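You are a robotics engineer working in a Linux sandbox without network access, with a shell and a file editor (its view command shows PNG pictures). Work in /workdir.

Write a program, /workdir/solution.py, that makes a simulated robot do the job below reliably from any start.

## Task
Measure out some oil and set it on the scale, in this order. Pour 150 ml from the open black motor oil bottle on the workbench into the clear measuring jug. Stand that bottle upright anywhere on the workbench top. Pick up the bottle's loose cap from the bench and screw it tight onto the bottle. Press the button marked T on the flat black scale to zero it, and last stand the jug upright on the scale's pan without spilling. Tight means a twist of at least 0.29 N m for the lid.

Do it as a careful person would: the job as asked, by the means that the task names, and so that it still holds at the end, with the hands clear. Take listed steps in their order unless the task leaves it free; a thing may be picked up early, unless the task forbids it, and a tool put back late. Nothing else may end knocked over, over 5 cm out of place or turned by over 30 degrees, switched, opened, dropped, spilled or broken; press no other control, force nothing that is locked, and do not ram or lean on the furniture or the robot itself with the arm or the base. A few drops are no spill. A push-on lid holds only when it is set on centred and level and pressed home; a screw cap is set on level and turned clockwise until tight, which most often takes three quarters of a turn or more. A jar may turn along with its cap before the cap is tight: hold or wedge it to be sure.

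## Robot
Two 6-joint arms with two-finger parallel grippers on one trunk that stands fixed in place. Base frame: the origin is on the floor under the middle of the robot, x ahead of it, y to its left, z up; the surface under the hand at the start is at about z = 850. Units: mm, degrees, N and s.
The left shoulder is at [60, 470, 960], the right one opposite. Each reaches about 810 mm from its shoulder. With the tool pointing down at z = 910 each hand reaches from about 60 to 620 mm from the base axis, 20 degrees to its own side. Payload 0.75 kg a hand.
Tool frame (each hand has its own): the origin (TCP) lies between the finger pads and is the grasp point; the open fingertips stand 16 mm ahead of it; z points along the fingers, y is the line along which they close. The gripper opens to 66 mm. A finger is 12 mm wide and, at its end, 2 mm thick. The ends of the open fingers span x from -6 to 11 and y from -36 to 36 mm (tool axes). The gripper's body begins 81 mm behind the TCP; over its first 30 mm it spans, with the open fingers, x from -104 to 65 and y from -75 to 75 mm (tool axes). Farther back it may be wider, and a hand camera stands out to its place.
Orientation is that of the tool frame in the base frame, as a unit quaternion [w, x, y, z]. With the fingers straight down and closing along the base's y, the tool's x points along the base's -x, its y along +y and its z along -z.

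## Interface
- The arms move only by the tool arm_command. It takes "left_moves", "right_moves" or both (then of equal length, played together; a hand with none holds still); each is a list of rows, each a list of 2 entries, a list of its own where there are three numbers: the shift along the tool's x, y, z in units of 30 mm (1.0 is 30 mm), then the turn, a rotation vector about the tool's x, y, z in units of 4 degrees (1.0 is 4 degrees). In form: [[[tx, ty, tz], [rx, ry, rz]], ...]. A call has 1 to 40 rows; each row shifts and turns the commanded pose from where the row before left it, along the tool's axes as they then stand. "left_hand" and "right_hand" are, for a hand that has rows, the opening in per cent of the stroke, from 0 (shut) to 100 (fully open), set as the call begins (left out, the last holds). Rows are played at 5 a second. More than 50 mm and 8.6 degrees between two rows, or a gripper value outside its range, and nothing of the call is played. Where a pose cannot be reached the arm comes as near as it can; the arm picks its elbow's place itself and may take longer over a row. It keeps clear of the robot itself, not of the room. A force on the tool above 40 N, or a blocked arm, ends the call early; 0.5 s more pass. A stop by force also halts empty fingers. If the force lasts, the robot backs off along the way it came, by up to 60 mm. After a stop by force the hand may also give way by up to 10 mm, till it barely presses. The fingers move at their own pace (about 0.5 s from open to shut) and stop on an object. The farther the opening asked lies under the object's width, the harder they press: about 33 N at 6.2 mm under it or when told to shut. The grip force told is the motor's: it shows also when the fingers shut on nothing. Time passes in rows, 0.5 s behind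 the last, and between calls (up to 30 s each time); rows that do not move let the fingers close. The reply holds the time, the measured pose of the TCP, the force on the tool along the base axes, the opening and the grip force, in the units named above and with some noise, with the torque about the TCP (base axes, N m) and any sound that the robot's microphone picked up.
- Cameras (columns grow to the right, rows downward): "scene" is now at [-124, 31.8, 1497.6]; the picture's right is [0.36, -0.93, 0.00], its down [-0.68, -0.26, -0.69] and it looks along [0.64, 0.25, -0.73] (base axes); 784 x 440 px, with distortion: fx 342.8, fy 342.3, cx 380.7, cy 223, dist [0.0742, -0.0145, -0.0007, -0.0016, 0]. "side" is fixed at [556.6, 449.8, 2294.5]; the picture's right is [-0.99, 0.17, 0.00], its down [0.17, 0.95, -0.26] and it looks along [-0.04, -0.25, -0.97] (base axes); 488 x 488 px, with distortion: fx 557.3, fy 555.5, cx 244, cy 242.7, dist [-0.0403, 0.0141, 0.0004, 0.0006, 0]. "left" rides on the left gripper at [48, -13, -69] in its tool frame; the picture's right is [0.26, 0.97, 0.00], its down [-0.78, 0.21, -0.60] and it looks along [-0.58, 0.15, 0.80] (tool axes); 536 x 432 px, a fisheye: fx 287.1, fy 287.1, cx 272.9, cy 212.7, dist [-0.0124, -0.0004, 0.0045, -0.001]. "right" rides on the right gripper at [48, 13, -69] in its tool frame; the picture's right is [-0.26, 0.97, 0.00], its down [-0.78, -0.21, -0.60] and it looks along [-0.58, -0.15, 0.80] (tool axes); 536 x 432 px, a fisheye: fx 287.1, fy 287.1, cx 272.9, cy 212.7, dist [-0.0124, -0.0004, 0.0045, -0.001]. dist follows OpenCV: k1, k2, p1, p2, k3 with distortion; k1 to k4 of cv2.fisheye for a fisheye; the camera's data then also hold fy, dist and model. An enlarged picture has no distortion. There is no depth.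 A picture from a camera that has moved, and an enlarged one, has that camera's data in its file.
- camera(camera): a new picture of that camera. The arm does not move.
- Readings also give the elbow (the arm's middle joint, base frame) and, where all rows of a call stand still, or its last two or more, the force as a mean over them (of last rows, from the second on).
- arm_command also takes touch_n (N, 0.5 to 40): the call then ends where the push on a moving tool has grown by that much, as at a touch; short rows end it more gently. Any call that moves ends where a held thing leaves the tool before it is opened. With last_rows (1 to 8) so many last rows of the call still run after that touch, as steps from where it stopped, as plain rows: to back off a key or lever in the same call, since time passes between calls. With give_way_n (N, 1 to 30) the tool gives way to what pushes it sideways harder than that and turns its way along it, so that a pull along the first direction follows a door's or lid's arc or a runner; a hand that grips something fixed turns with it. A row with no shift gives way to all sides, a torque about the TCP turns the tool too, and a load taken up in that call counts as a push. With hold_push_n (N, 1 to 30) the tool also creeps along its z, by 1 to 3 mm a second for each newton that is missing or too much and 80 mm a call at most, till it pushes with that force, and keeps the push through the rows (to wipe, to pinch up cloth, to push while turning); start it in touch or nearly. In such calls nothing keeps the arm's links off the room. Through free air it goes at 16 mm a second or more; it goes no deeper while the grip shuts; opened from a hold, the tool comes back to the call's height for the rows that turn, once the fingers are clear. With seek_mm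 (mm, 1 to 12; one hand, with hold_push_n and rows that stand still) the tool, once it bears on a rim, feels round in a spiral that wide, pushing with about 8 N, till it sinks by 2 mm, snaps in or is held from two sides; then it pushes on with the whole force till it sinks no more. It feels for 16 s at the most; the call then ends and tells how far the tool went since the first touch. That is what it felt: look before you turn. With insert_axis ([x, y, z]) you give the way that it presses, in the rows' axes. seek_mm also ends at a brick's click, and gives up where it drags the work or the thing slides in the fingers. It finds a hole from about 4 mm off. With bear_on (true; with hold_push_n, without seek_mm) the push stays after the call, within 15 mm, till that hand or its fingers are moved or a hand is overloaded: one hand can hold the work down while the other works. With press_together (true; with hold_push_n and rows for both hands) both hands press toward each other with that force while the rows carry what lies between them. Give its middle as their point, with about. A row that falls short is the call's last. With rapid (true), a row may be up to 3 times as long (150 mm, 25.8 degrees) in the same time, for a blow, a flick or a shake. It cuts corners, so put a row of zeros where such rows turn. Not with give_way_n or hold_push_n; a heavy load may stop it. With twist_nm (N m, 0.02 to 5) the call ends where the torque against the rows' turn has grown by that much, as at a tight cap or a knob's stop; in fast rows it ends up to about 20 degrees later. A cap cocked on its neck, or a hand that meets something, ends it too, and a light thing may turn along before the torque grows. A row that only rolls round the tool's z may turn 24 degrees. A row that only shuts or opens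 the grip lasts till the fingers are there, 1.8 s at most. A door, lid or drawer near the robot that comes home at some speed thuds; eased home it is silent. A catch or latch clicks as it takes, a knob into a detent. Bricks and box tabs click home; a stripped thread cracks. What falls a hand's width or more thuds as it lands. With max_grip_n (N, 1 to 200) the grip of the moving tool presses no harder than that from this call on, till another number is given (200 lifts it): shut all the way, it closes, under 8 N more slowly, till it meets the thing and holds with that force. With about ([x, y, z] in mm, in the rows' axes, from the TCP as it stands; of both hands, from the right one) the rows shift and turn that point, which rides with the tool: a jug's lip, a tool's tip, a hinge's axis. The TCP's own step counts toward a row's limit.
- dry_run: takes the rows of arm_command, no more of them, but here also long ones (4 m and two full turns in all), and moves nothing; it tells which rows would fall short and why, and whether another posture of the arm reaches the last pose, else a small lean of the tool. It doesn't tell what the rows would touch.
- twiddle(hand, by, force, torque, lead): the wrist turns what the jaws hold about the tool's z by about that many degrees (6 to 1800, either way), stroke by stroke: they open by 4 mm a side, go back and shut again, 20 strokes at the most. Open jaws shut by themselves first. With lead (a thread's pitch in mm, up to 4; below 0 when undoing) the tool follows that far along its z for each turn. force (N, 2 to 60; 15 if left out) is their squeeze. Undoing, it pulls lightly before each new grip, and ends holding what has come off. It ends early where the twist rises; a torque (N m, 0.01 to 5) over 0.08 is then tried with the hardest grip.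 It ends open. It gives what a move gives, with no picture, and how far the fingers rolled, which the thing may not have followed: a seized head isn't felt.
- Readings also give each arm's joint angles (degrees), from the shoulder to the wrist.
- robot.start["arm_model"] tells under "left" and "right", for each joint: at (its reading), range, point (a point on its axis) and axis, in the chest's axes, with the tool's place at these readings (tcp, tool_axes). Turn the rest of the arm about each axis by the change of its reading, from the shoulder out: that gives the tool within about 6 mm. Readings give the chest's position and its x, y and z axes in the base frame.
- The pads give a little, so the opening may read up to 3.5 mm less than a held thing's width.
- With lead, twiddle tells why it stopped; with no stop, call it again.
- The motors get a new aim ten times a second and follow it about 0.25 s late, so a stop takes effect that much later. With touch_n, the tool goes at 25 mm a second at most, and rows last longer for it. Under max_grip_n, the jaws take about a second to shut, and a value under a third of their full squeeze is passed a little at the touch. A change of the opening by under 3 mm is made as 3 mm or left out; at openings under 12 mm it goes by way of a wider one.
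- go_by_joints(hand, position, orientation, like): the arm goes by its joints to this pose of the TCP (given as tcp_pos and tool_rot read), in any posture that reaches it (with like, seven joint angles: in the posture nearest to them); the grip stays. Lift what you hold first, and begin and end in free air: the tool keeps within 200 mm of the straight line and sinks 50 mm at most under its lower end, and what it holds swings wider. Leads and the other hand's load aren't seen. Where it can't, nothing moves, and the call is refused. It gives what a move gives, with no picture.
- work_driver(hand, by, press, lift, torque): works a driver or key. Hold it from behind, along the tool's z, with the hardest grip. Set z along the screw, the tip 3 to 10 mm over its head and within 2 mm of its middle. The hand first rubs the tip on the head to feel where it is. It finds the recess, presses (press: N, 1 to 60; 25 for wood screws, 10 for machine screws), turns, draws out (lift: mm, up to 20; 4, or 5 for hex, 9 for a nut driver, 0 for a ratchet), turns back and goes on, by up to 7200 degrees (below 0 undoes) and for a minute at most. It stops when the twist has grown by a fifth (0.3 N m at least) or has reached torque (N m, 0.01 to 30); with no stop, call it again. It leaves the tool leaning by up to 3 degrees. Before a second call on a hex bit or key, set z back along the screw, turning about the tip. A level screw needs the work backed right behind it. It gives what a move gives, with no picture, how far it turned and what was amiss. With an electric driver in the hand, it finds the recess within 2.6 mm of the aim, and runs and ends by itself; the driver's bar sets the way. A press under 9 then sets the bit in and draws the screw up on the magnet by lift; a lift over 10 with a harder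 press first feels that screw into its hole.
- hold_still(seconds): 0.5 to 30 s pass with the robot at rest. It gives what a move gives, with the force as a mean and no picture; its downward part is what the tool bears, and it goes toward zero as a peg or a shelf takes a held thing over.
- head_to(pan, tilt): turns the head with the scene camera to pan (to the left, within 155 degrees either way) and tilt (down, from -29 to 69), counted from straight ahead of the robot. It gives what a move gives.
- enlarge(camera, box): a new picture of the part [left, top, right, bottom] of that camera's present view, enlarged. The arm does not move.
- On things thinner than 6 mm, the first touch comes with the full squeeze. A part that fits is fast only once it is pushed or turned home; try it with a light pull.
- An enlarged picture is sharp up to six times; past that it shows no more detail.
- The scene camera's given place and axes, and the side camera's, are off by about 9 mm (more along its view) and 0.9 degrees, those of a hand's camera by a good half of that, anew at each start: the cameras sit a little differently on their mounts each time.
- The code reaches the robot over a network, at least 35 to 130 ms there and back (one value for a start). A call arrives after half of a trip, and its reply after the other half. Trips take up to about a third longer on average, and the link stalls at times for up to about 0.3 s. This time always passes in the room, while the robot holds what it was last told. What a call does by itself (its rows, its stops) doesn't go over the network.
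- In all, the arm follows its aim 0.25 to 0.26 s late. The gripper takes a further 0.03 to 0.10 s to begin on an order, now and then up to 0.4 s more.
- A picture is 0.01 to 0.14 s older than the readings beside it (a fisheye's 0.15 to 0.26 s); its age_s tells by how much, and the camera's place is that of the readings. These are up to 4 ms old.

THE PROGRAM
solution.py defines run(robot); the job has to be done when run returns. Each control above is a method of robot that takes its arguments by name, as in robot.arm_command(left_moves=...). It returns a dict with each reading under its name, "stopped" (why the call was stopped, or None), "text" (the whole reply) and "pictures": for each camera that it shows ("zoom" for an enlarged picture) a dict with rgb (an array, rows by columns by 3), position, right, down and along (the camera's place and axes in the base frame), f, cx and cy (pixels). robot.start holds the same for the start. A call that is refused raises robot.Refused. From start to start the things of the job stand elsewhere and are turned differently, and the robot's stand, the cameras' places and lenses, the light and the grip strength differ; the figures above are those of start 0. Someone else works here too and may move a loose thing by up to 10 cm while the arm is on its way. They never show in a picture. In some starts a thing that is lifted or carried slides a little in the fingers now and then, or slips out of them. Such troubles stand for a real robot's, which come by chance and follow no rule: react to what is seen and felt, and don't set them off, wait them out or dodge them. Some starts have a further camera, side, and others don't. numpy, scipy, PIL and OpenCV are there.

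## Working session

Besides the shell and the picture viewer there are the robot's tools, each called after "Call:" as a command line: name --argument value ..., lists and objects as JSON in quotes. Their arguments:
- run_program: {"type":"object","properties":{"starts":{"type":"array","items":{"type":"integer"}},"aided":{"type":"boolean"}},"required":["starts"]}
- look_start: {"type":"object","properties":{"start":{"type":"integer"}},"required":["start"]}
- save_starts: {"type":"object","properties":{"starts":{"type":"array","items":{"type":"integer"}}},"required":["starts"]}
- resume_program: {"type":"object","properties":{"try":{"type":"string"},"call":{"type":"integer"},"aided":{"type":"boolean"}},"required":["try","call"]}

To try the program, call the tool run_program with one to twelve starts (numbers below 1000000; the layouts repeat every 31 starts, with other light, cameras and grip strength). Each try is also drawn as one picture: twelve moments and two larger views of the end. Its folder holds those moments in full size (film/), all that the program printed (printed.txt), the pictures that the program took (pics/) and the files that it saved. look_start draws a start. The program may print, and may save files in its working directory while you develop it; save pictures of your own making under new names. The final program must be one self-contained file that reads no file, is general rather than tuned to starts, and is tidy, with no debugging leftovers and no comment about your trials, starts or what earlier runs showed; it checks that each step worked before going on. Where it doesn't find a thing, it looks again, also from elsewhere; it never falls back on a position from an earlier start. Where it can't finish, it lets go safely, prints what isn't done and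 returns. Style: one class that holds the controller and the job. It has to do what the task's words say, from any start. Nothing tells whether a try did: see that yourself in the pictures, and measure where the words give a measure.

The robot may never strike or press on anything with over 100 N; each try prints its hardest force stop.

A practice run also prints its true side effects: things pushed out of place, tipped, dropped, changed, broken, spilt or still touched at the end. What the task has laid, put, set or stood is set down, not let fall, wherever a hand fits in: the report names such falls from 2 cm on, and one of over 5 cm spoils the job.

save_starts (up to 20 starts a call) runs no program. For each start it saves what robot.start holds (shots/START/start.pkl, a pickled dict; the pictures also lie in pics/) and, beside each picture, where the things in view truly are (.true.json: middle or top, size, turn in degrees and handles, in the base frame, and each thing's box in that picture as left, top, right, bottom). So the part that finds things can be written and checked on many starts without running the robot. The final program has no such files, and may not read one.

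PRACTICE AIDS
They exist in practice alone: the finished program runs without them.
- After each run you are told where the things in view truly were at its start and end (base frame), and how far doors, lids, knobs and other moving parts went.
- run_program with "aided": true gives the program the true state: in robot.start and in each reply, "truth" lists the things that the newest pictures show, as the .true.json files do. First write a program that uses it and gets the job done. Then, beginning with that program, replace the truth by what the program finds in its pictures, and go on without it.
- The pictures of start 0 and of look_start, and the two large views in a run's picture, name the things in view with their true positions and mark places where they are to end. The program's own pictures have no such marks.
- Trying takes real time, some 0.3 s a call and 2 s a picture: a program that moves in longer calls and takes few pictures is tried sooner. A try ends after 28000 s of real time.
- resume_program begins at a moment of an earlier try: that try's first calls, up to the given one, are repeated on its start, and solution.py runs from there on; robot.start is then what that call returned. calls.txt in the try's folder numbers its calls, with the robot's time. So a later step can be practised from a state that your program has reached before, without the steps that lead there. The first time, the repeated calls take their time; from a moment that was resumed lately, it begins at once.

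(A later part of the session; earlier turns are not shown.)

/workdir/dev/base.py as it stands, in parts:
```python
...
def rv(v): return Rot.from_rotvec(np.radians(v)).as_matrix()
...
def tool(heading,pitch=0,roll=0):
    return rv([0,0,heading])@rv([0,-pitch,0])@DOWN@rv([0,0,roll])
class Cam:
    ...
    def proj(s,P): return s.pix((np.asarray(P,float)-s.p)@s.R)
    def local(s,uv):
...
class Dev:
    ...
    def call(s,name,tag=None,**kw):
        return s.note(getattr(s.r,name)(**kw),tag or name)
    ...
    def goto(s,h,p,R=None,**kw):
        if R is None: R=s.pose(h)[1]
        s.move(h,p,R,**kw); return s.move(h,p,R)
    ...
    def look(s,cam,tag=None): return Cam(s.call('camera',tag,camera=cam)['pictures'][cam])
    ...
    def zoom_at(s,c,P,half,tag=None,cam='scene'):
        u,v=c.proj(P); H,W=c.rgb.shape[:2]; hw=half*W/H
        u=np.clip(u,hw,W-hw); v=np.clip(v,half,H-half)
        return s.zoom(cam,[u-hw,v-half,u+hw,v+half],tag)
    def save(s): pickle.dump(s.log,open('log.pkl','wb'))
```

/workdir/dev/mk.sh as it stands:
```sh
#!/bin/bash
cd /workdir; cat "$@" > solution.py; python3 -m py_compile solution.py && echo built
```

View /workdir/view/a.png

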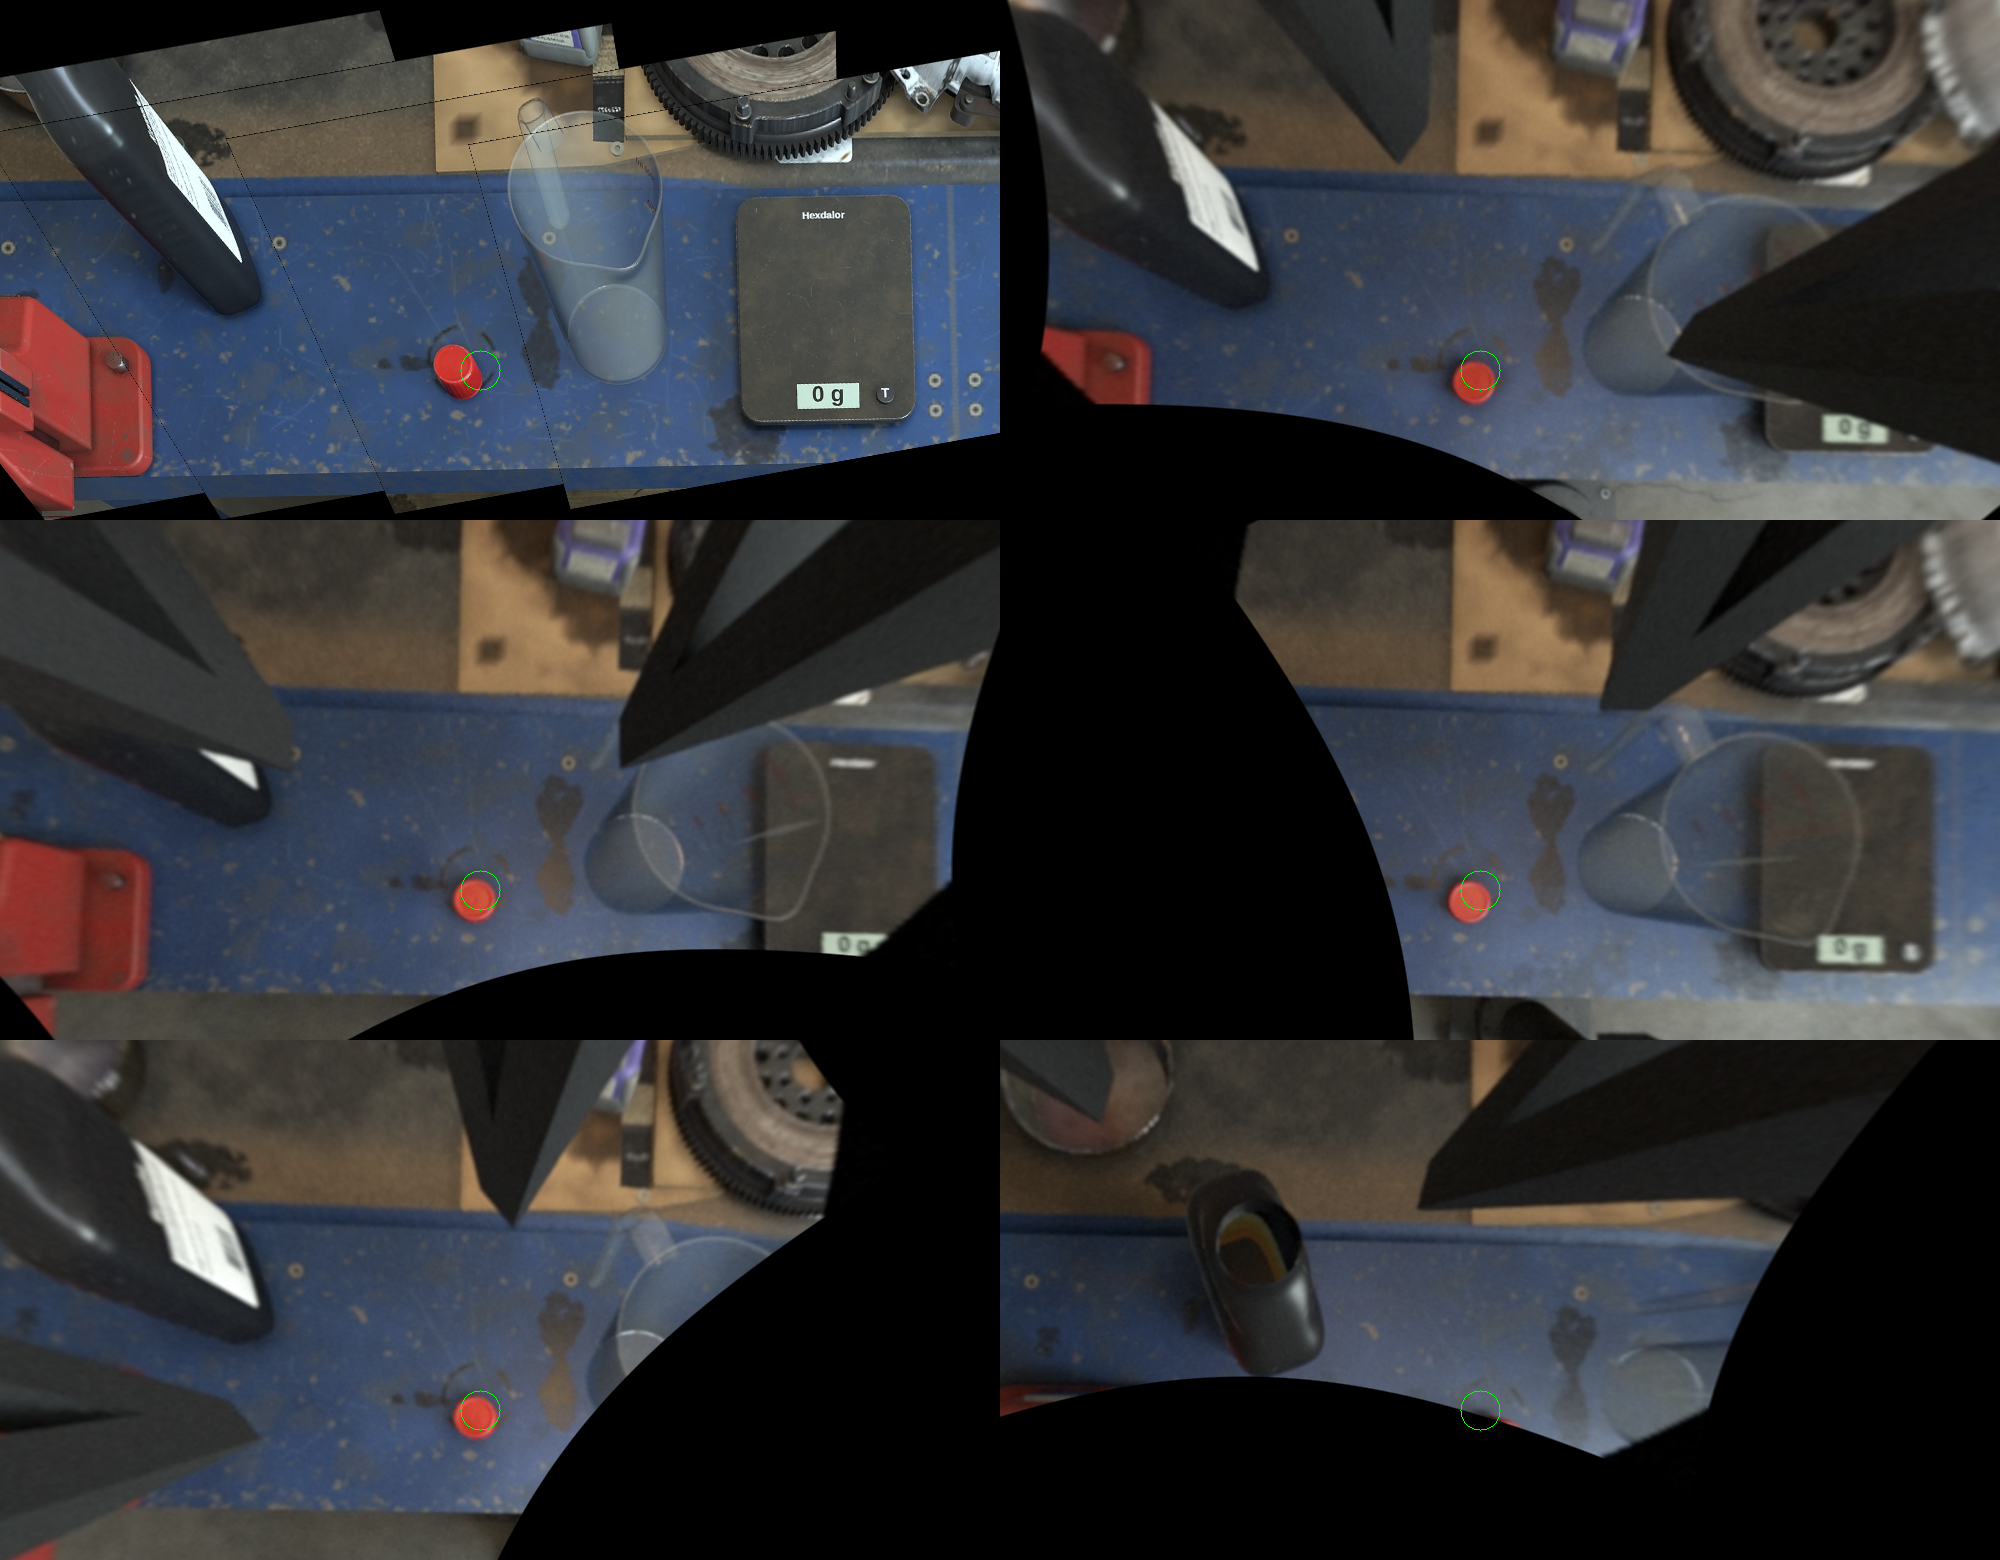

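View /workdir/runs/005_start0/pics/042_zoom.png

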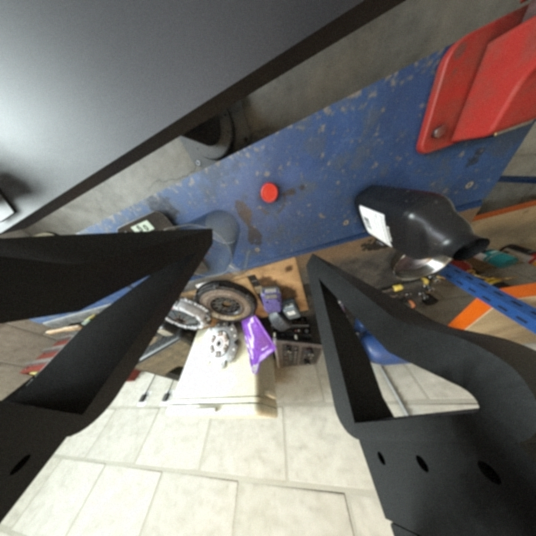

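```bash
cd /workdir; cat > dev/reg.py <<'E'
from scipy.optimize import least_squares
import copy
Z0=850.
def moved(c,x):
    n=copy.copy(c); n.p=c.p+x[:3]; n.R=rv(x[3:6])@c.R; return n
class Grid:
    def __init__(s,x0,x1,y0,y1,res=1.0,z=Z0):
        s.x1,s.y1,s.res,s.z=x1,y1,res,z
        xs=np.arange(x1,x0,-res); ys=np.arange(y1,y0,-res)
        s.P=np.stack(np.meshgrid(xs,ys,indexing='ij')+(np.full((len(xs),len(ys)),z),),-1)
    def world(s,cr):
        cr=np.asarray(cr,float)
        return np.stack([s.x1-cr[...,1]*s.res,s.y1-cr[...,0]*s.res,np.full(cr.shape[:-1],s.z)],-1)
    def cell(s,P):
        P=np.asarray(P,float); return np.stack([(s.y1-P[...,1])/s.res,(s.x1-P[...,0])/s.res],-1)
    def view(s,c):
        uv=c.proj(s.P).astype(np.float32); H,W=c.rgb.shape[:2]
        ok=(uv[...,0]>1)&(uv[...,0]<W-2)&(uv[...,1]>1)&(uv[...,1]<H-2)&((s.P-c.p)@c.R[:,2]>0)
        return cv2.remap(c.rgb.astype(np.float32),uv[...,0],uv[...,1],cv2.INTER_LINEAR),ok
def blur(a,s): return cv2.GaussianBlur(a,(0,0),s)
def blueness(im):
    L=np.log(im+8); return L[...,2]-L[...,0]
def texture(im,ok):
    b=blueness(blur(im,1.0))
    m=((b>0.22)&ok).astype(np.uint8)
    m=cv2.morphologyEx(m,cv2.MORPH_OPEN,np.ones((5,5),np.uint8))
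    m=cv2.morphologyEx(m,cv2.MORPH_CLOSE,cv2.getStructuringElement(cv2.MORPH_ELLIPSE,(21,21)))
    m=cv2.erode(m&ok.astype(np.uint8),np.ones((7,7),np.uint8)).astype(np.float32)
    r=np.log(im[...,0]+8)
    hp=blur(r*m,1.5)/(blur(m,1.5)+1e-3)-blur(r*m,6)/(blur(m,6)+1e-3)
    hp*=m; sd=np.sqrt(blur(hp*hp,15)/(blur(m,15)+1e-3))+0.004
    return np.clip(hp/sd,-2,3.5),m
def matches(A,mA,B,mB,half=24,search=40,stride=24,minc=0.4):
    out=[]; H,W=A.shape
    Ap=cv2.copyMakeBorder(A,search,search,search,search,cv2.BORDER_CONSTANT)
    for r in range(half,H-half,stride):
        for c in range(half,W-half,stride):
            if mB[r-half:r+half+1,c-half:c+half+1].mean()<0.7: continue
            T=B[r-half:r+half+1,c-half:c+half+1]
            S=Ap[r-half:r+half+1+2*search,c-half:c+half+1+2*search]
            R=cv2.matchTemplate(S,T,cv2.TM_CCORR)/(T*T).sum()**.5/np.sqrt(np.maximum(cv2.matchTemplate(S*S,np.ones_like(T),cv2.TM_CCORR),0.5*T.size))
            i,j=np.unravel_index(R.argmax(),R.shape)
            if R[i,j]<minc or i in(0,2*search) or j in(0,2*search): continue
            di=0.5*(R[i-1,j]-R[i+1,j])/(R[i-1,j]-2*R[i,j]+R[i+1,j]-1e-9); dj=0.5*(R[i,j-1]-R[i,j+1])/(R[i,j-1]-2*R[i,j]+R[i,j+1]-1e-9)
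            out.append([c,r,c+j+dj-search,r+i+di-search,R[i,j]])
    return np.array(out).reshape(-1,5)
def fitpose(c,uv,P,x0=np.zeros(6),fs=1.0,sig=(10,10,10,4,4,4)):
    d=c.local(uv)
    def f(x):
        n=moved(c,x); w=d@n.R.T; Q=n.p+w*((P[:,2]-n.p[2])/w[:,2])[:,None]
        return np.r_[(Q-P)[:,:2].ravel(),x/sig*0.5]
    r=least_squares(f,x0,loss='cauchy',f_scale=fs)
    e=np.linalg.norm(r.fun[:-6].reshape(-1,2),axis=1)
    return r.x,e
def register(g,A,mA,c,verbose=False):
    x=np.zeros(6)
    for search,fs in((55,4),(8,1),(4,0.7)):
        n=moved(c,x); B,mB=texture(*g.view(n))
        m=matches(A,mA,B,mB,search=search)
        if len(m)<5: return None
        uv=n.proj(g.world(m[:,:2])); P=g.world(m[:,2:4])
        if search>20:
            sh=m[:,2:4]-m[:,:2]; D=np.linalg.norm(sh[:,None]-sh[None],axis=-1); S=np.linalg.norm(m[:,None,:2]-m[None,:,:2],axis=-1)
            N=D<3+0.08*S; k=N[(N*m[:,4]).sum(1).argmax()]; uv,P=uv[k],P[k]
            x,e=fitpose(c,uv,P,x,15)
        x,e=fitpose(c,uv,P,x,fs)
        if verbose: print('  ',len(m),len(e),(e<1.5).sum(),np.round(np.median(e),2),np.round(x,2))
    k=e<1.5
    return x,uv[k],P[k]
E
cat > dev/a2.py <<'E'
import sys; sys.path.insert(0,'dev')
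from base import *
exec(open('dev/reg.py').read())
np.set_printoptions(suppress=True,linewidth=200)
log=pickle.load(open('runs/005_start0/log.pkl','rb'))
g=Grid(220,620,-400,700)
M=np.zeros(g.P.shape,np.float32); OK=np.zeros(M.shape[:2],bool)
for tag,r,p,t in log:
    if tag=='map':
        sc=Cam(p['zoom']); o,ok=g.view(sc); M[ok]=o[ok]; OK|=ok
A,mA=texture(M,OK)
ims=[A]
for tag,r,p,t in log:
    if tag in('hand','fingers') and 'left' in p: 
        c=Cam(p['left']); t0=time.time()
        res=register(g,A,mA,c,True); print(time.time()-t0)
        if res is not None: ims.append(texture(*g.view(moved(c,res[0])))[0])
cv2.imwrite('view/a.png',np.clip(np.vstack(ims[:3])*40+100,0,255))
E
python3 dev/a2.py
```

```text
   153 150 141 0.57 [-1.37 16.52 -8.34 -1.19 -0.91  2.31]
   153 153 145 0.4 [-0.09 16.65 -8.26 -1.19 -0.73  2.35]
   150 150 144 0.38 [ 0.11 16.53 -8.33 -1.18 -0.71  2.37]
2.326216697692871
   153 149 142 0.58 [-3.16 20.56 -8.31 -1.42 -1.09  2.29]
   150 150 147 0.41 [-3.69 20.25 -8.99 -1.35 -1.19  2.3 ]
   150 150 145 0.36 [-3.79 20.05 -9.31 -1.31 -1.22  2.3 ]
2.184751510620117
   98 88 74 0.7 [-3.99  9.88 -8.82 -1.04 -0.64  2.56]
   83 83 78 0.6 [-3.65 10.29 -8.85 -1.09 -0.59  2.57]
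   81 81 76 0.57 [-3.51 10.33 -8.81 -1.09 -0.57  2.56]
1.9758710861206055
   138 138 124 0.7 [-8.07 21.35 -9.15 -1.03 -1.44  2.33]
   132 132 123 0.39 [-7.11 21.   -9.38 -0.95 -1.33  2.39]
   130 130 123 0.34 [-6.97 20.63 -9.75 -0.89 -1.33  2.42]
1.89323091506958
   160 159 147 0.63 [-3.6  20.99 -9.14 -1.27 -1.07  2.67]
   154 154 150 0.46 [-3.06 21.18 -9.09 -1.29 -1.    2.7 ]
   154 154 149 0.46 [-3.15 21.03 -9.23 -1.27 -1.01  2.7 ]
2.300008773803711
   85 79 73 0.53 [-2.65 27.57 -7.62 -0.33 -0.91  2.21]
   82 82 80 0.49 [-2.32 27.51 -7.57 -0.32 -0.86  2.21]
   81 81 80 0.46 [-2.51 27.45 -7.55 -0.31 -0.89  2.21]
1.4158599376678467
   82 77 74 0.43 [-4.04 27.85 -8.2  -0.4  -1.16  2.26]
   77 77 76 0.32 [-4.34 27.77 -8.26 -0.39 -1.22  2.25]
   77 77 76 0.33 [-4.32 27.7  -8.22 -0.38 -1.21  2.25]
1.2914958000183105
   83 75 70 0.5 [-4.7  27.27 -6.64 -0.28 -1.45  2.18]
   79 79 75 0.55 [-5.08 27.21 -6.67 -0.28 -1.5   2.2 ]
   78 78 73 0.54 [-4.67 27.07 -6.55 -0.26 -1.44  2.2 ]
1.3707284927368164
   153 150 138 0.58 [ 0.02 15.96 -8.87 -1.14 -0.7   2.4 ]
   152 152 145 0.4 [ 1.42 15.9  -8.77 -1.12 -0.5   2.44]
   152 152 144 0.38 [ 1.61 15.79 -8.79 -1.1  -0.48  2.45]
2.152663469314575
   148 144 136 0.51 [-1.14 15.92 -8.23 -1.29 -0.79  2.42]
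   146 146 143 0.38 [ 0.05 16.31 -7.93 -1.33 -0.61  2.42]
   146 146 143 0.39 [ 0.16 16.31 -7.93 -1.32 -0.6   2.42]
2.0928797721862793
   160 157 141 0.53 [-0.61 15.95 -8.26 -1.26 -0.71  2.38]
   148 148 144 0.39 [-0.31 16.54 -8.19 -1.33 -0.68  2.39]
   148 148 144 0.39 [-0.31 16.6  -8.18 -1.34 -0.68  2.39]
2.266810178756714
   152 149 137 0.57 [-1.48 16.61 -8.26 -1.37 -0.84  2.32]
   153 153 144 0.38 [-0.1  16.68 -8.08 -1.37 -0.66  2.37]
   150 150 142 0.39 [-0.02 16.6  -8.16 -1.36 -0.65  2.38]
2.2368767261505127
   136 133 128 0.56 [-1.28 16.09 -9.1  -1.32 -0.68  2.5 ]
   129 129 126 0.33 [-1.46 16.57 -9.13 -1.4  -0.72  2.52]
   128 128 125 0.34 [-1.41 16.6  -9.14 -1.41 -0.71  2.52]
1.99247145652771[ WARN:0@28.210] global loadsave.cpp:1063 imwrite_ Unsupported depth image for selected encoder is fallbacked to CV_8U.
```

View /workdir/view/a.png

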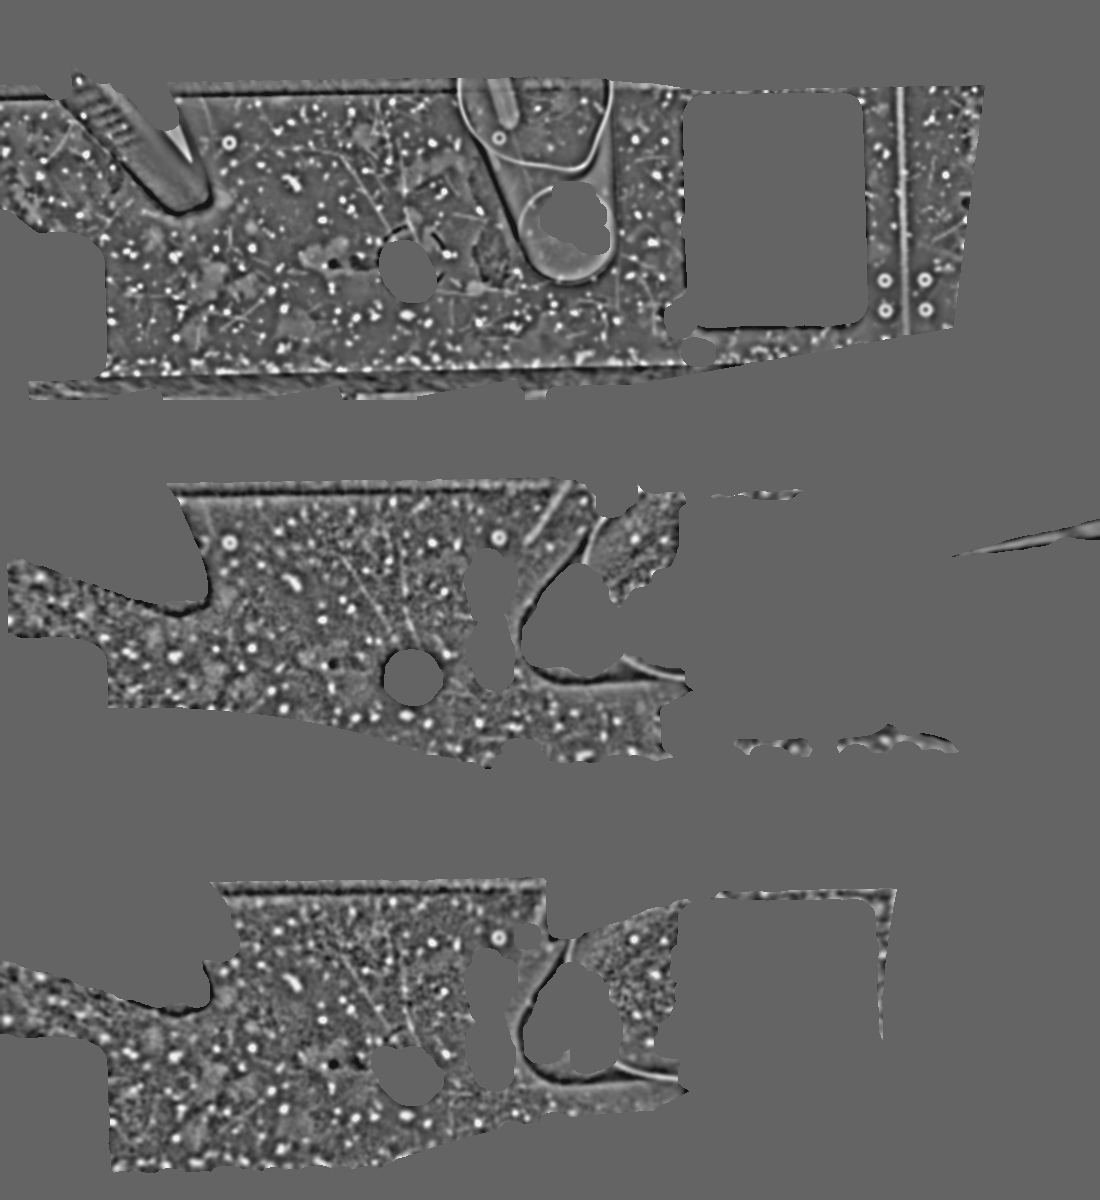

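```bash
cd /workdir; cat > dev/e2.py <<'E'
def run(robot):
    d=Dev(robot); np.set_printoptions(suppress=True)
    try:
        d.call('head_to',pan=0,tilt=48)
        cap=np.array(d.truth['lid']['centre']); bot=np.array(d.truth['motor oil bottle']['centre'])
        d.goto('left',[260,640,1230],tool(35))
        d.goto('right',[260,-640,1200],tool(-35))
        c=d.look('scene','full')
        for dy in (300,100,-100,-300,-500,-700):
            d.zoom_at(c,[cap[0]+60,cap[1]+dy,850],62,'map')
        x=cap[0]
        for P,R in [([x,-560,1100],tool(-10)),([x,-400,1100],tool(15)),([x,-400,1100],tool(90)),([x,-400,1100],tool(-80)),([x,-400,980],tool(15)),([x+100,-400,980],tool(15)),([x+100,-400,980],tool(15,-20)),
                    ([x,-450,1050],tool(5,30)),([x,-450,1050],tool(50,40)),([x,-450,1050],tool(-50,40)),([x,-450,1050],tool(0,40,90)),([x+80,-450,1050],tool(0,70,150)),([x+80,-450,1050],tool(0,88,160)),
                    ([x+80,-450,1000],tool(0,88,160)),([x+80,-520,1000],tool(-7,88,160)),([x+80,-450,1000],tool(0,88,160)),([x+80,-400,1000],tool(7,88,160)),([x+80,-450,1000],tool(0,88,160)),([x+80,-450,1050],tool(0,88,90)),([x+80,-450,1050],tool(0,88,0)),([x+80,-450,1050],tool(0,88,-90)),([x+80,-450,1050],tool(0,88,-160)),
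                    ([x+80,-450,1050],tool(0,88,-90)),([x+80,-450,1050],tool(0,60,0)),([x,-400,1100],tool(15))]:
            d.goto('right',P,R); d.call('hold_still',seconds=0.5); d.look('right','hand')
        d.goto('right',[260,-640,1200],tool(-35))
        for P,R in [([x,500,1150],tool(0)),([x,270,1150],tool(-35)),([x,270,1150],tool(-110)),([x,270,1150],tool(50)),([x,100,1150],tool(-50)),([x+80,200,1150],tool(-35)),([x,200,1150],tool(-60,30)),([x,200,1150],tool(0,30)),([x,250,1130],tool(-40,30,150)),([x,270,1150],tool(-35))]:
            d.goto('left',P,R); d.call('hold_still',seconds=0.5); d.look('left','hand')
    finally: d.save()
E
dev/mk.sh dev/base.py dev/e2.py
```

```text
built
```

Call:
run_program --starts '[31,2,5]' --aided true

```text
start 31: the program ran to its end; ended at 183 s after 154 calls; force stops 0; side effects: none; picture: runs/006_start31/film.png
truly, at the start (base frame, mm): motor oil bottle middle [473.0, 503.0, 961.0], turned -159.0 degrees; measuring jug middle [404.0, 122.0, 922.0], turned 29.0 degrees; parts scale tare button middle [314.0, -145.0, 869.0], slid to -0.0 (shut 0.0, open 2.0); parts scale pan top [418.0, -90.0, 868.0], turned -90.0 degrees; lid middle [350.0, 270.0, 861.0], turned -90.0 degrees; plastic tag middle [581.0, -319.0, 851.0], turned -90.0 degrees; terminal clamp bolt middle [631.0, -438.0, 861.0], turned to -0.0 degrees (shut 0.0, open 720.0); battery terminal clamp middle [632.0, -458.0, 859.0], turned -98.0 degrees; red box flap middle [627.0, -440.0, 851.0], turned -90.0 degrees
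truly, at the end (base frame, mm): motor oil bottle middle [473.0, 503.0, 961.0], turned -159.0 degrees; measuring jug middle [404.0, 122.0, 922.0], turned 29.0 degrees; parts scale tare button middle [314.0, -145.0, 869.0], slid to -0.0 (shut 0.0, open 2.0); parts scale pan top [418.0, -90.0, 868.0], turned -90.0 degrees; lid middle [350.0, 270.0, 861.0], turned -90.0 degrees; battery terminal clamp middle [632.0, -458.0, 859.0], turned -98.0 degrees; terminal clamp bolt middle [631.0, -438.0, 861.0], turned to -0.0 degrees (shut 0.0, open 720.0); red box flap middle [627.0, -440.0, 851.0], turned -90.0 degrees; plastic tag middle [581.0, -319.0, 851.0], turned -90.0 degrees; round cream release button middle [674.0, -436.0, 900.0], slid to -0.0 (shut 0.0, open 4.0); spare purple pack release button middle [603.0, -702.0, 892.0], slid to -0.0 (shut 0.0, open 3.0); purple battery pack release button middle [673.0, 166.0, 895.0], slid to -0.0 (shut 0.0, open 3.0); black card end middle [615.0, 118.0, 853.0], turned to 0.0 degrees (shut 0.0, open 150.0); cover bolt middle [570.0, -14.0, 884.0], turned -90.0 degrees; spare purple pack middle [650.0, -695.0, 875.0], turned -82.0 degrees
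truly, parts that move: parts scale tare button slides from 0 (shut) to 2 (open) mm: -0 at the start, -0 to -0 on the way, -0 at the end; terminal clamp bolt turns from 0 (shut) to 720 (open) degrees: -0 at the start, -0 to -0 on the way, -0 at the end; vice jaw slides from 0 (shut) to 80 (open) mm: 0 at the start, 0 to 0 on the way, 0 at the end; vice screw bar turns from 0 (shut) to 200 (open) degrees: 0 at the start, 0 to 0 on the way, 0 at the end; spare purple pack release button slides from 0 (shut) to 3 (open) mm: -0 at the start, -0 to -0 on the way, -0 at the end; round cream release button slides from 0 (shut) to 4 (open) mm: -0 at the start, -0 to -0 on the way, -0 at the end; purple battery pack release button slides from 0 (shut) to 3 (open) mm: -0 at the start, -0 to -0 on the way, -0 at the end; black card end turns from 0 (shut) to 150 (open) degrees: 0 at the start, 0 to 0 on the way, 0 at the end
nt 5 at its end (1 is at the shoulder); short by 11.0 mm and 6.0 degrees)']
t=153.3 move left to [ 350.  100. 1150.] err [-1.8  8.   3.8] rot [-0.7 -1.2  3.2] F [3.9, -4.2, 8.2] M [0.3, 0.25, 0.04] q [ 51.7  34.   19.6  -0.7 125.3   4.5] open 66.0
   TEXT ['left hand out of reach, approached as far as the arm can: row 2 (row 2: joint 5 at its end (1 is at the shoulder); short by 8.0 mm and 3.0 degrees)']
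t=156.1 move left to [ 430.  200. 1150.] err [-0.1 -4.5 -1.4] rot [-0.2  0.5 -0.4] F [-15.6, 11.3, -13.8] M [-0.13, -0.32, 0.1] q [ 36.4  33.5  21.6   0.5 125.2   1.3] open 66.0
t=156.9 move left to [ 430.  200. 1150.] err [  4.3  -3.3 -14.2] rot [ 0.9  1.3 -0.2] F [15.6, -11.4, 8.4] M [-0.12, -0.05, -0.06] q [ 36.1  32.6  26.3   0.1 122.7   0.9] open 66.0
t=160.1 move left to [ 350.  200. 1150.] err [-1.1  4.4  6.5] rot [-0.  -0.6  0.1] F [10.4, -9.2, 9.8] M [0.3, 0.17, 0.0] q [ 37.2 -10.5  88.4  11.2  73.9 -23.3] open 66.0
t=160.9 move left to [ 350.  200. 1150.] err [-2.2  1.8  4.2] rot [-0.4 -0.7 -0.2] F [8.9, -5.3, 8.9] M [0.2, 0.35, -0.16] q [ 37.5 -10.7  89.1  11.4  73.  -23.3] open 66.0
t=164.9 move left to [ 350.  200. 1150.] err [-3.6  0.6 -0.5] rot [-0.1  0.1 -0.1] F [-6.6, 11.3, -12.4] M [-0.29, -0.04, -0.21] q [ 55.2  -5.   83.7 -24.2  83.6  54. ] open 66.0
t=165.7 move left to [ 350.  200. 1150.] err [ 0.7 -0.4  0.8] rot [ 0. -0.  0.] F [-7.9, 10.7, -12.3] M [-0.17, -0.2, -0.08] q [ 54.8  -4.3  82.7 -24.3  83.8  53.6] open 66.0
t=172.5 move left to [ 350.  250. 1130.] err [  4.6 -10.2  -0.3] rot [ 14.7  -4.6 -28.9] F [10.1, -9.1, 9.9] M [0.34, 0.24, -0.03] q [ 37.2 -11.8  92.9   1.6  75.1 174.7] open 66.0
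   TEXT ['left hand out of reach, approached as far as the arm can: row 25 (row 25: joint 6 at its end (1 is at the shoulder); short by 1.0 mm and 3.0 degrees)']
t=173.3 move left to [ 350.  250. 1130.] err [ 5.3 -9.4 -0.5] rot [ 14.5  -4.3 -28.1] F [9.7, -9.0, 8.9] M [0.29, 0.16, -0.01] q [ 37.  -11.8  92.9   1.7  75.1 175.3] open 66.0
   TEXT ['left hand out of reach, approached as far as the arm can: row 1 (row 1: joint 6 at its end (1 is at the shoulder); short by 2.0 mm and 5.0 degrees)']
t=180.9 move left to [ 350.  270. 1150.] err [-3.8  3.3  3.1] rot [-1.2 -0.5  0.8] F [-7.6, 6.6, -9.4] M [-0.22, -0.11, 0.0] q [ 34.   -0.3  72.4   0.8 106.9   0. ] open 66.0
t=181.7 move left to [ 350.  270. 1150.] err [-0.9  0.7  1.4] rot [ 0.  -0.4 -0.3] F [-11.5, 9.5, -12.7] M [-0.25, -0.21, -0.01] q [ 34.7   1.   71.2  -0.2 107.6  -0.7] open 66.0

start 2: the program ran to its end; ended at 186 s after 154 calls; force stops 0; side effects: none; picture: runs/006_start2/film.png
truly, at the start (base frame, mm): motor oil bottle middle [444.0, 449.0, 961.0], turned -121.0 degrees; measuring jug middle [386.0, 110.0, 922.0], turned 81.0 degrees; workbench top top [780.0, -220.0, 850.0], turned -90.0 degrees; parts scale tare button middle [314.0, -145.0, 869.0], slid to -0.0 (shut 0.0, open 2.0); parts scale pan top [418.0, -90.0, 868.0], turned -90.0 degrees; lid middle [350.0, 270.0, 861.0], turned -90.0 degrees; plastic tag middle [581.0, -319.0, 851.0], turned -90.0 degrees; terminal clamp bolt middle [631.0, -438.0, 861.0], turned to -0.0 degrees (shut 0.0, open 720.0); battery terminal clamp middle [632.0, -458.0, 859.0], turned -98.0 degrees; red box flap middle [627.0, -440.0, 851.0], turned -90.0 degrees
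truly, at the end (base frame, mm): motor oil bottle middle [444.0, 449.0, 961.0], turned -121.0 degrees; measuring jug middle [386.0, 110.0, 922.0], turned 81.0 degrees; parts scale tare button middle [314.0, -145.0, 869.0], slid to -0.0 (shut 0.0, open 2.0); parts scale pan top [418.0, -90.0, 868.0], turned -90.0 degrees; lid middle [350.0, 270.0, 861.0], turned -90.0 degrees; battery terminal clamp middle [632.0, -458.0, 859.0], turned -98.0 degrees; terminal clamp bolt middle [631.0, -438.0, 861.0], turned to -0.0 degrees (shut 0.0, open 720.0); red box flap middle [627.0, -440.0, 851.0], turned -90.0 degrees; plastic tag middle [581.0, -319.0, 851.0], turned -90.0 degrees; round cream release button middle [674.0, -436.0, 900.0], slid to -0.0 (shut 0.0, open 4.0); spare purple pack release button middle [603.0, -702.0, 892.0], slid to -0.0 (shut 0.0, open 3.0); purple battery pack release button middle [673.0, 166.0, 895.0], slid to -0.0 (shut 0.0, open 3.0); black card end middle [615.0, 118.0, 853.0], turned to 0.0 degrees (shut 0.0, open 150.0); spare purple pack middle [650.0, -695.0, 875.0], turned -82.0 degrees
truly, parts that move: parts scale tare button slides from 0 (shut) to 2 (open) mm: -0 at the start, -0 to -0 on the way, -0 at the end; terminal clamp bolt turns from 0 (shut) to 720 (open) degrees: -0 at the start, -0 to -0 on the way, -0 at the end; vice jaw slides from 0 (shut) to 80 (open) mm: 0 at the start, 0 to 0 on the way, 0 at the end; vice screw bar turns from 0 (shut) to 200 (open) degrees: 0 at the start, 0 to 0 on the way, 0 at the end; spare purple pack release button slides from 0 (shut) to 3 (open) mm: -0 at the start, -0 to -0 on the way, -0 at the end; round cream release button slides from 0 (shut) to 4 (open) mm: -0 at the start,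 -0 to -0 on the way, -0 at the end; purple battery pack release button slides from 0 (shut) to 3 (open) mm: -0 at the start, -0 to -0 on the way, -0 at the end; black card end turns from 0 (shut) to 150 (open) degrees: 0 at the start, 0 to 0 on the way, 0 at the end
-1.36, -1.11, 0.04] q [ 51.2  33.9  20.4  -0.4 124.4   7.4] open 65.9
   TEXT ['left hand out of reach, approached as far as the arm can: row 17 (row 17: joint 5 at its end (1 is at the shoulder); short by 11.0 mm and 6.0 degrees)']
t=155.8 move left to [ 350.  100. 1150.] err [ 2.9  4.  -4.6] rot [-0.8 -0.6  3.5] F [4.3, -4.3, 0.3] M [-1.41, -1.25, 0.1] q [ 51.4  35.   19.7  -0.1 124.4   4.8] open 65.9
t=158.6 move left to [ 430.  200. 1150.] err [-2.2 -0.8  5.4] rot [-0.5 -0.6 -0.6] F [0.7, -0.8, -0.3] M [-0.98, -1.15, -0.03] q [ 36.3  31.6  23.7   0.1 124.1   0.6] open 65.9
t=159.4 move left to [ 430.  200. 1150.] err [ 3.3 -0.9  1. ] rot [-0.5 -0.4  0.1] F [-22.9, 15.9, -28.9] M [-2.18, -3.17, 0.04] q [ 35.9  32.5  23.    0.2 123.8   1. ] open 65.9
t=162.7 move left to [ 350.  200. 1150.] err [-0.5  3.5 -6.3] rot [2.6 2.5 0.5] F [10.6, -8.5, 8.7] M [0.3, 0.24, 0.02] q [ 37.4  -8.3  87.4  10.7  76.6 -22.2] open 65.9
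t=163.5 move left to [ 350.  200. 1150.] err [-1.   0.   0.1] rot [-0.2 -0.2 -0.2] F [11.7, -8.3, 9.7] M [0.37, 0.23, -0.05] q [ 37.4 -10.   89.1  11.7  73.  -23.4] open 65.9
t=167.6 move left to [ 350.  200. 1150.] err [-5.6  2.8  6. ] rot [-1.  -0.6 -0.6] F [-5.7, 11.7, -10.6] M [-0.32, -0.14, -0.19] q [ 55.2  -6.1  84.  -24.1  83.2  53.6] open 65.9
t=168.4 move left to [ 350.  200. 1150.] err [-1.4 -0.6  0.7] rot [ 0. -0.  0.] F [-7.7, 11.3, -11.6] M [-0.36, -0.14, -0.23] q [ 55.1  -4.5  82.9 -24.3  83.9  53.8] open 65.9
t=175.3 move left to [ 350.  250. 1130.] err [  6.5 -10.4  -2.9] rot [ 14.9  -4.3 -28.7] F [9.3, -7.9, 8.2] M [0.37, 0.26, -0.01] q [ 37.1 -11.4  92.9   1.5  75.  175. ] open 65.9
   TEXT ['left hand out of reach, approached as far as the arm can: row 25 (row 25: joint 6 at its end (1 is at the shoulder); short by 1.0 mm and 3.0 degrees)']
t=176.1 move left to [ 350.  250. 1130.] err [ 7.1 -9.8 -2.7] rot [ 14.7  -4.4 -28.3] F [10.5, -8.4, 8.0] M [0.38, 0.31, -0.04] q [ 36.9 -11.5  93.1   1.5  74.7 175.1] open 65.9
   TEXT ['left hand out of reach, approached as far as the arm can: row 1 (row 1: joint 6 at its end (1 is at the shoulder); short by 2.0 mm and 5.0 degrees)']
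t=183.8 move left to [ 350.  270. 1150.] err [-2.7  2.8  5.3] rot [-1.  -0.8  0.7] F [-9.8, 8.2, -11.5] M [-0.34, -0.26, -0.01] q [ 34.2   0.   71.5   0.5 107.3   0. ] open 65.9
t=184.7 move left to [ 350.  270. 1150.] err [-1.6  0.3  1.2] rot [-0.3 -0.1 -0.2] F [-11.9, 8.5, -12.2] M [-0.28, -0.26, -0.03] q [ 34.6   0.9  71.3   0.1 107.6  -0.5] open 65.9

start 5: the program ran to its end; ended at 183 s after 154 calls; force stops 0; side effects: none; picture: runs/006_start5/film.png
truly, at the start (base frame, mm): motor oil bottle middle [497.0, 470.0, 961.0], turned 161.0 degrees; measuring jug middle [466.0, 172.0, 922.0], turned -1.0 degrees; parts scale tare button middle [314.0, -145.0, 869.0], slid to -0.0 (shut 0.0, open 2.0); parts scale pan top [418.0, -90.0, 868.0], turned -90.0 degrees; lid middle [350.0, 270.0, 861.0], turned -90.0 degrees; plastic tag middle [581.0, -319.0, 851.0], turned -90.0 degrees; terminal clamp bolt middle [631.0, -438.0, 861.0], turned to -0.0 degrees (shut 0.0, open 720.0); battery terminal clamp middle [632.0, -458.0, 859.0], turned -98.0 degrees; red box flap middle [627.0, -440.0, 851.0], turned -90.0 degrees
truly, at the end (base frame, mm): motor oil bottle middle [497.0, 470.0, 961.0], turned 161.0 degrees; measuring jug middle [466.0, 172.0, 922.0], turned -1.0 degrees; parts scale tare button middle [314.0, -145.0, 869.0], slid to -0.0 (shut 0.0, open 2.0); parts scale pan top [418.0, -90.0, 868.0], turned -90.0 degrees; lid middle [350.0, 270.0, 861.0], turned -90.0 degrees; battery terminal clamp middle [632.0, -458.0, 859.0], turned -98.0 degrees; terminal clamp bolt middle [631.0, -438.0, 861.0], turned to -0.0 degrees (shut 0.0, open 720.0); red box flap middle [627.0, -440.0, 851.0], turned -90.0 degrees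; plastic tag middle [581.0, -319.0, 851.0], turned -90.0 degrees; round cream release button middle [674.0, -436.0, 900.0], slid to -0.0 (shut 0.0, open 4.0); spare purple pack release button middle [603.0, -702.0, 892.0], slid to -0.0 (shut 0.0, open 3.0); purple battery pack release button middle [673.0, 166.0, 895.0], slid to -0.0 (shut 0.0, open 3.0); black card end middle [615.0, 118.0, 853.0], turned to 0.0 degrees (shut 0.0, open 150.0); cover bolt middle [570.0, -14.0, 884.0], turned -90.0 degrees; spare purple pack middle [650.0, -695.0, 875.0], turned -82.0 degrees
truly, parts that move: parts scale tare button slides from 0 (shut) to 2 (open) mm: -0 at the start, -0 to -0 on the way, -0 at the end; terminal clamp bolt turns from 0 (shut) to 720 (open) degrees: -0 at the start, -0 to -0 on the way, -0 at the end; vice jaw slides from 0 (shut) to 80 (open) mm: 0 at the start, 0 to 0 on the way, 0 at the end; vice screw bar turns from 0 (shut) to 200 (open) degrees: 0 at the start, 0 to 0 on the way, 0 at the end; spare purple pack release button slides from 0 (shut) to 3 (open) mm: -0 at the start, -0 to -0 on the way, -0 at the end; round cream release button slides from 0 (shut) to 4 (open) mm: -0 at the start, -0 to -0 on the way, -0 at the end; purple battery pack release button slides from 0 (shut) to 3 (open) mm: -0 at the start, -0 to -0 on the way, -0 at the end; black card end turns from 0 (shut) to 150 (open) degrees: 0 at the start, 0 to 0 on the way, 0 at the end
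5 at its end (1 is at the shoulder); short by 9.0 mm and 5.0 degrees)']
t=153.7 move left to [ 350.  100. 1150.] err [-3.2  9.9  5.9] rot [-0.5 -1.1  3.9] F [4.2, -3.5, 7.2] M [0.27, 0.24, 0.03] q [ 51.7  33.5  20.   -0.8 125.4   5.1] open 66.0
   TEXT ['left hand out of reach, approached as far as the arm can: row 1 (row 1: joint 5 at its end (1 is at the shoulder); short by 12.0 mm and 4.0 degrees)']
t=156.6 move left to [ 430.  200. 1150.] err [-0.2 -1.   0.1] rot [ 0.1  0.2 -0.3] F [-14.3, 10.2, -10.8] M [-0.06, -0.22, 0.09] q [ 36.2  32.4  23.4   0.2 124.4   0.9] open 66.0
t=157.4 move left to [ 430.  200. 1150.] err [  4.   -2.8 -10.7] rot [ 0.4  0.9 -0. ] F [17.8, -13.1, 13.3] M [0.27, 0.2, 0.03] q [ 36.   32.4  25.9   0.3 122.7   1.1] open 66.0
t=160.6 move left to [ 350.  200. 1150.] err [-0.4  2.2  2.8] rot [ 0.2 -0.1  0.3] F [9.8, -7.3, 7.8] M [0.25, 0.18, 0.01] q [ 37.4  -9.9  88.3  11.   74.  -22.7] open 66.0
t=161.4 move left to [ 350.  200. 1150.] err [-0.8  0.   0.4] rot [-0.1 -0.2  0.1] F [10.0, -6.1, 9.1] M [0.33, 0.17, -0.02] q [ 37.6 -10.1  89.   11.4  73.  -23. ] open 66.0
t=165.3 move left to [ 350.  200. 1150.] err [-4.7  2.4  5.7] rot [-1.  -0.6 -0.4] F [-3.9, 6.6, -6.0] M [-0.16, 0.03, -0.08] q [ 55.2  -5.9  83.8 -24.3  83.3  53.9] open 66.0
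t=166.1 move left to [ 350.  200. 1150.] err [-2.2 -0.7  0.2] rot [ 0.  -0.1  0. ] F [-6.8, 9.4, -8.9] M [-0.19, -0.08, -0.08] q [ 55.3  -4.6  83.2 -24.4  83.8  54.1] open 66.0
t=172.9 move left to [ 350.  250. 1130.] err [  6.2 -11.3  -2.8] rot [ 15.1  -4.2 -29. ] F [9.7, -8.9, 7.9] M [0.3, 0.22, -0.03] q [ 37.3 -11.2  92.5   1.4  75.4 174.8] open 66.0
   TEXT ['left hand out of reach, approached as far as the arm can: row 25 (row 25: joint 6 at its end (1 is at the shoulder); short by 1.0 mm and 3.0 degrees)']
t=173.7 move left to [ 350.  250. 1130.] err [  5.8 -10.5  -2.3] rot [ 14.7  -4.2 -28.1] F [10.4, -6.8, 7.9] M [0.18, 0.36, -0.03] q [ 37.2 -11.4  92.8   1.4  75.1 175.6] open 66.0
   TEXT ['left hand out of reach, approached as far as the arm can: row 1 (row 1: joint 6 at its end (1 is at the shoulder); short by 2.0 mm and 5.0 degrees)']
t=181.3 move left to [ 350.  270. 1150.] err [-2.4  2.9  4.9] rot [-1.  -0.4  0.7] F [-10.1, 8.5, -11.3] M [-0.25, -0.22, 0.01] q [ 34.1   0.3  71.2   0.5 107.6   0. ] open 66.0
t=182.1 move left to [ 350.  270. 1150.] err [-0.8  0.9  0.9] rot [-0.1 -0.3 -0.1] F [-8.3, 7.5, -8.1] M [-0.06, 0.06, -0.02] q [ 34.6   1.   71.1  -0.1 107.6  -0.6] open 66.0
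```

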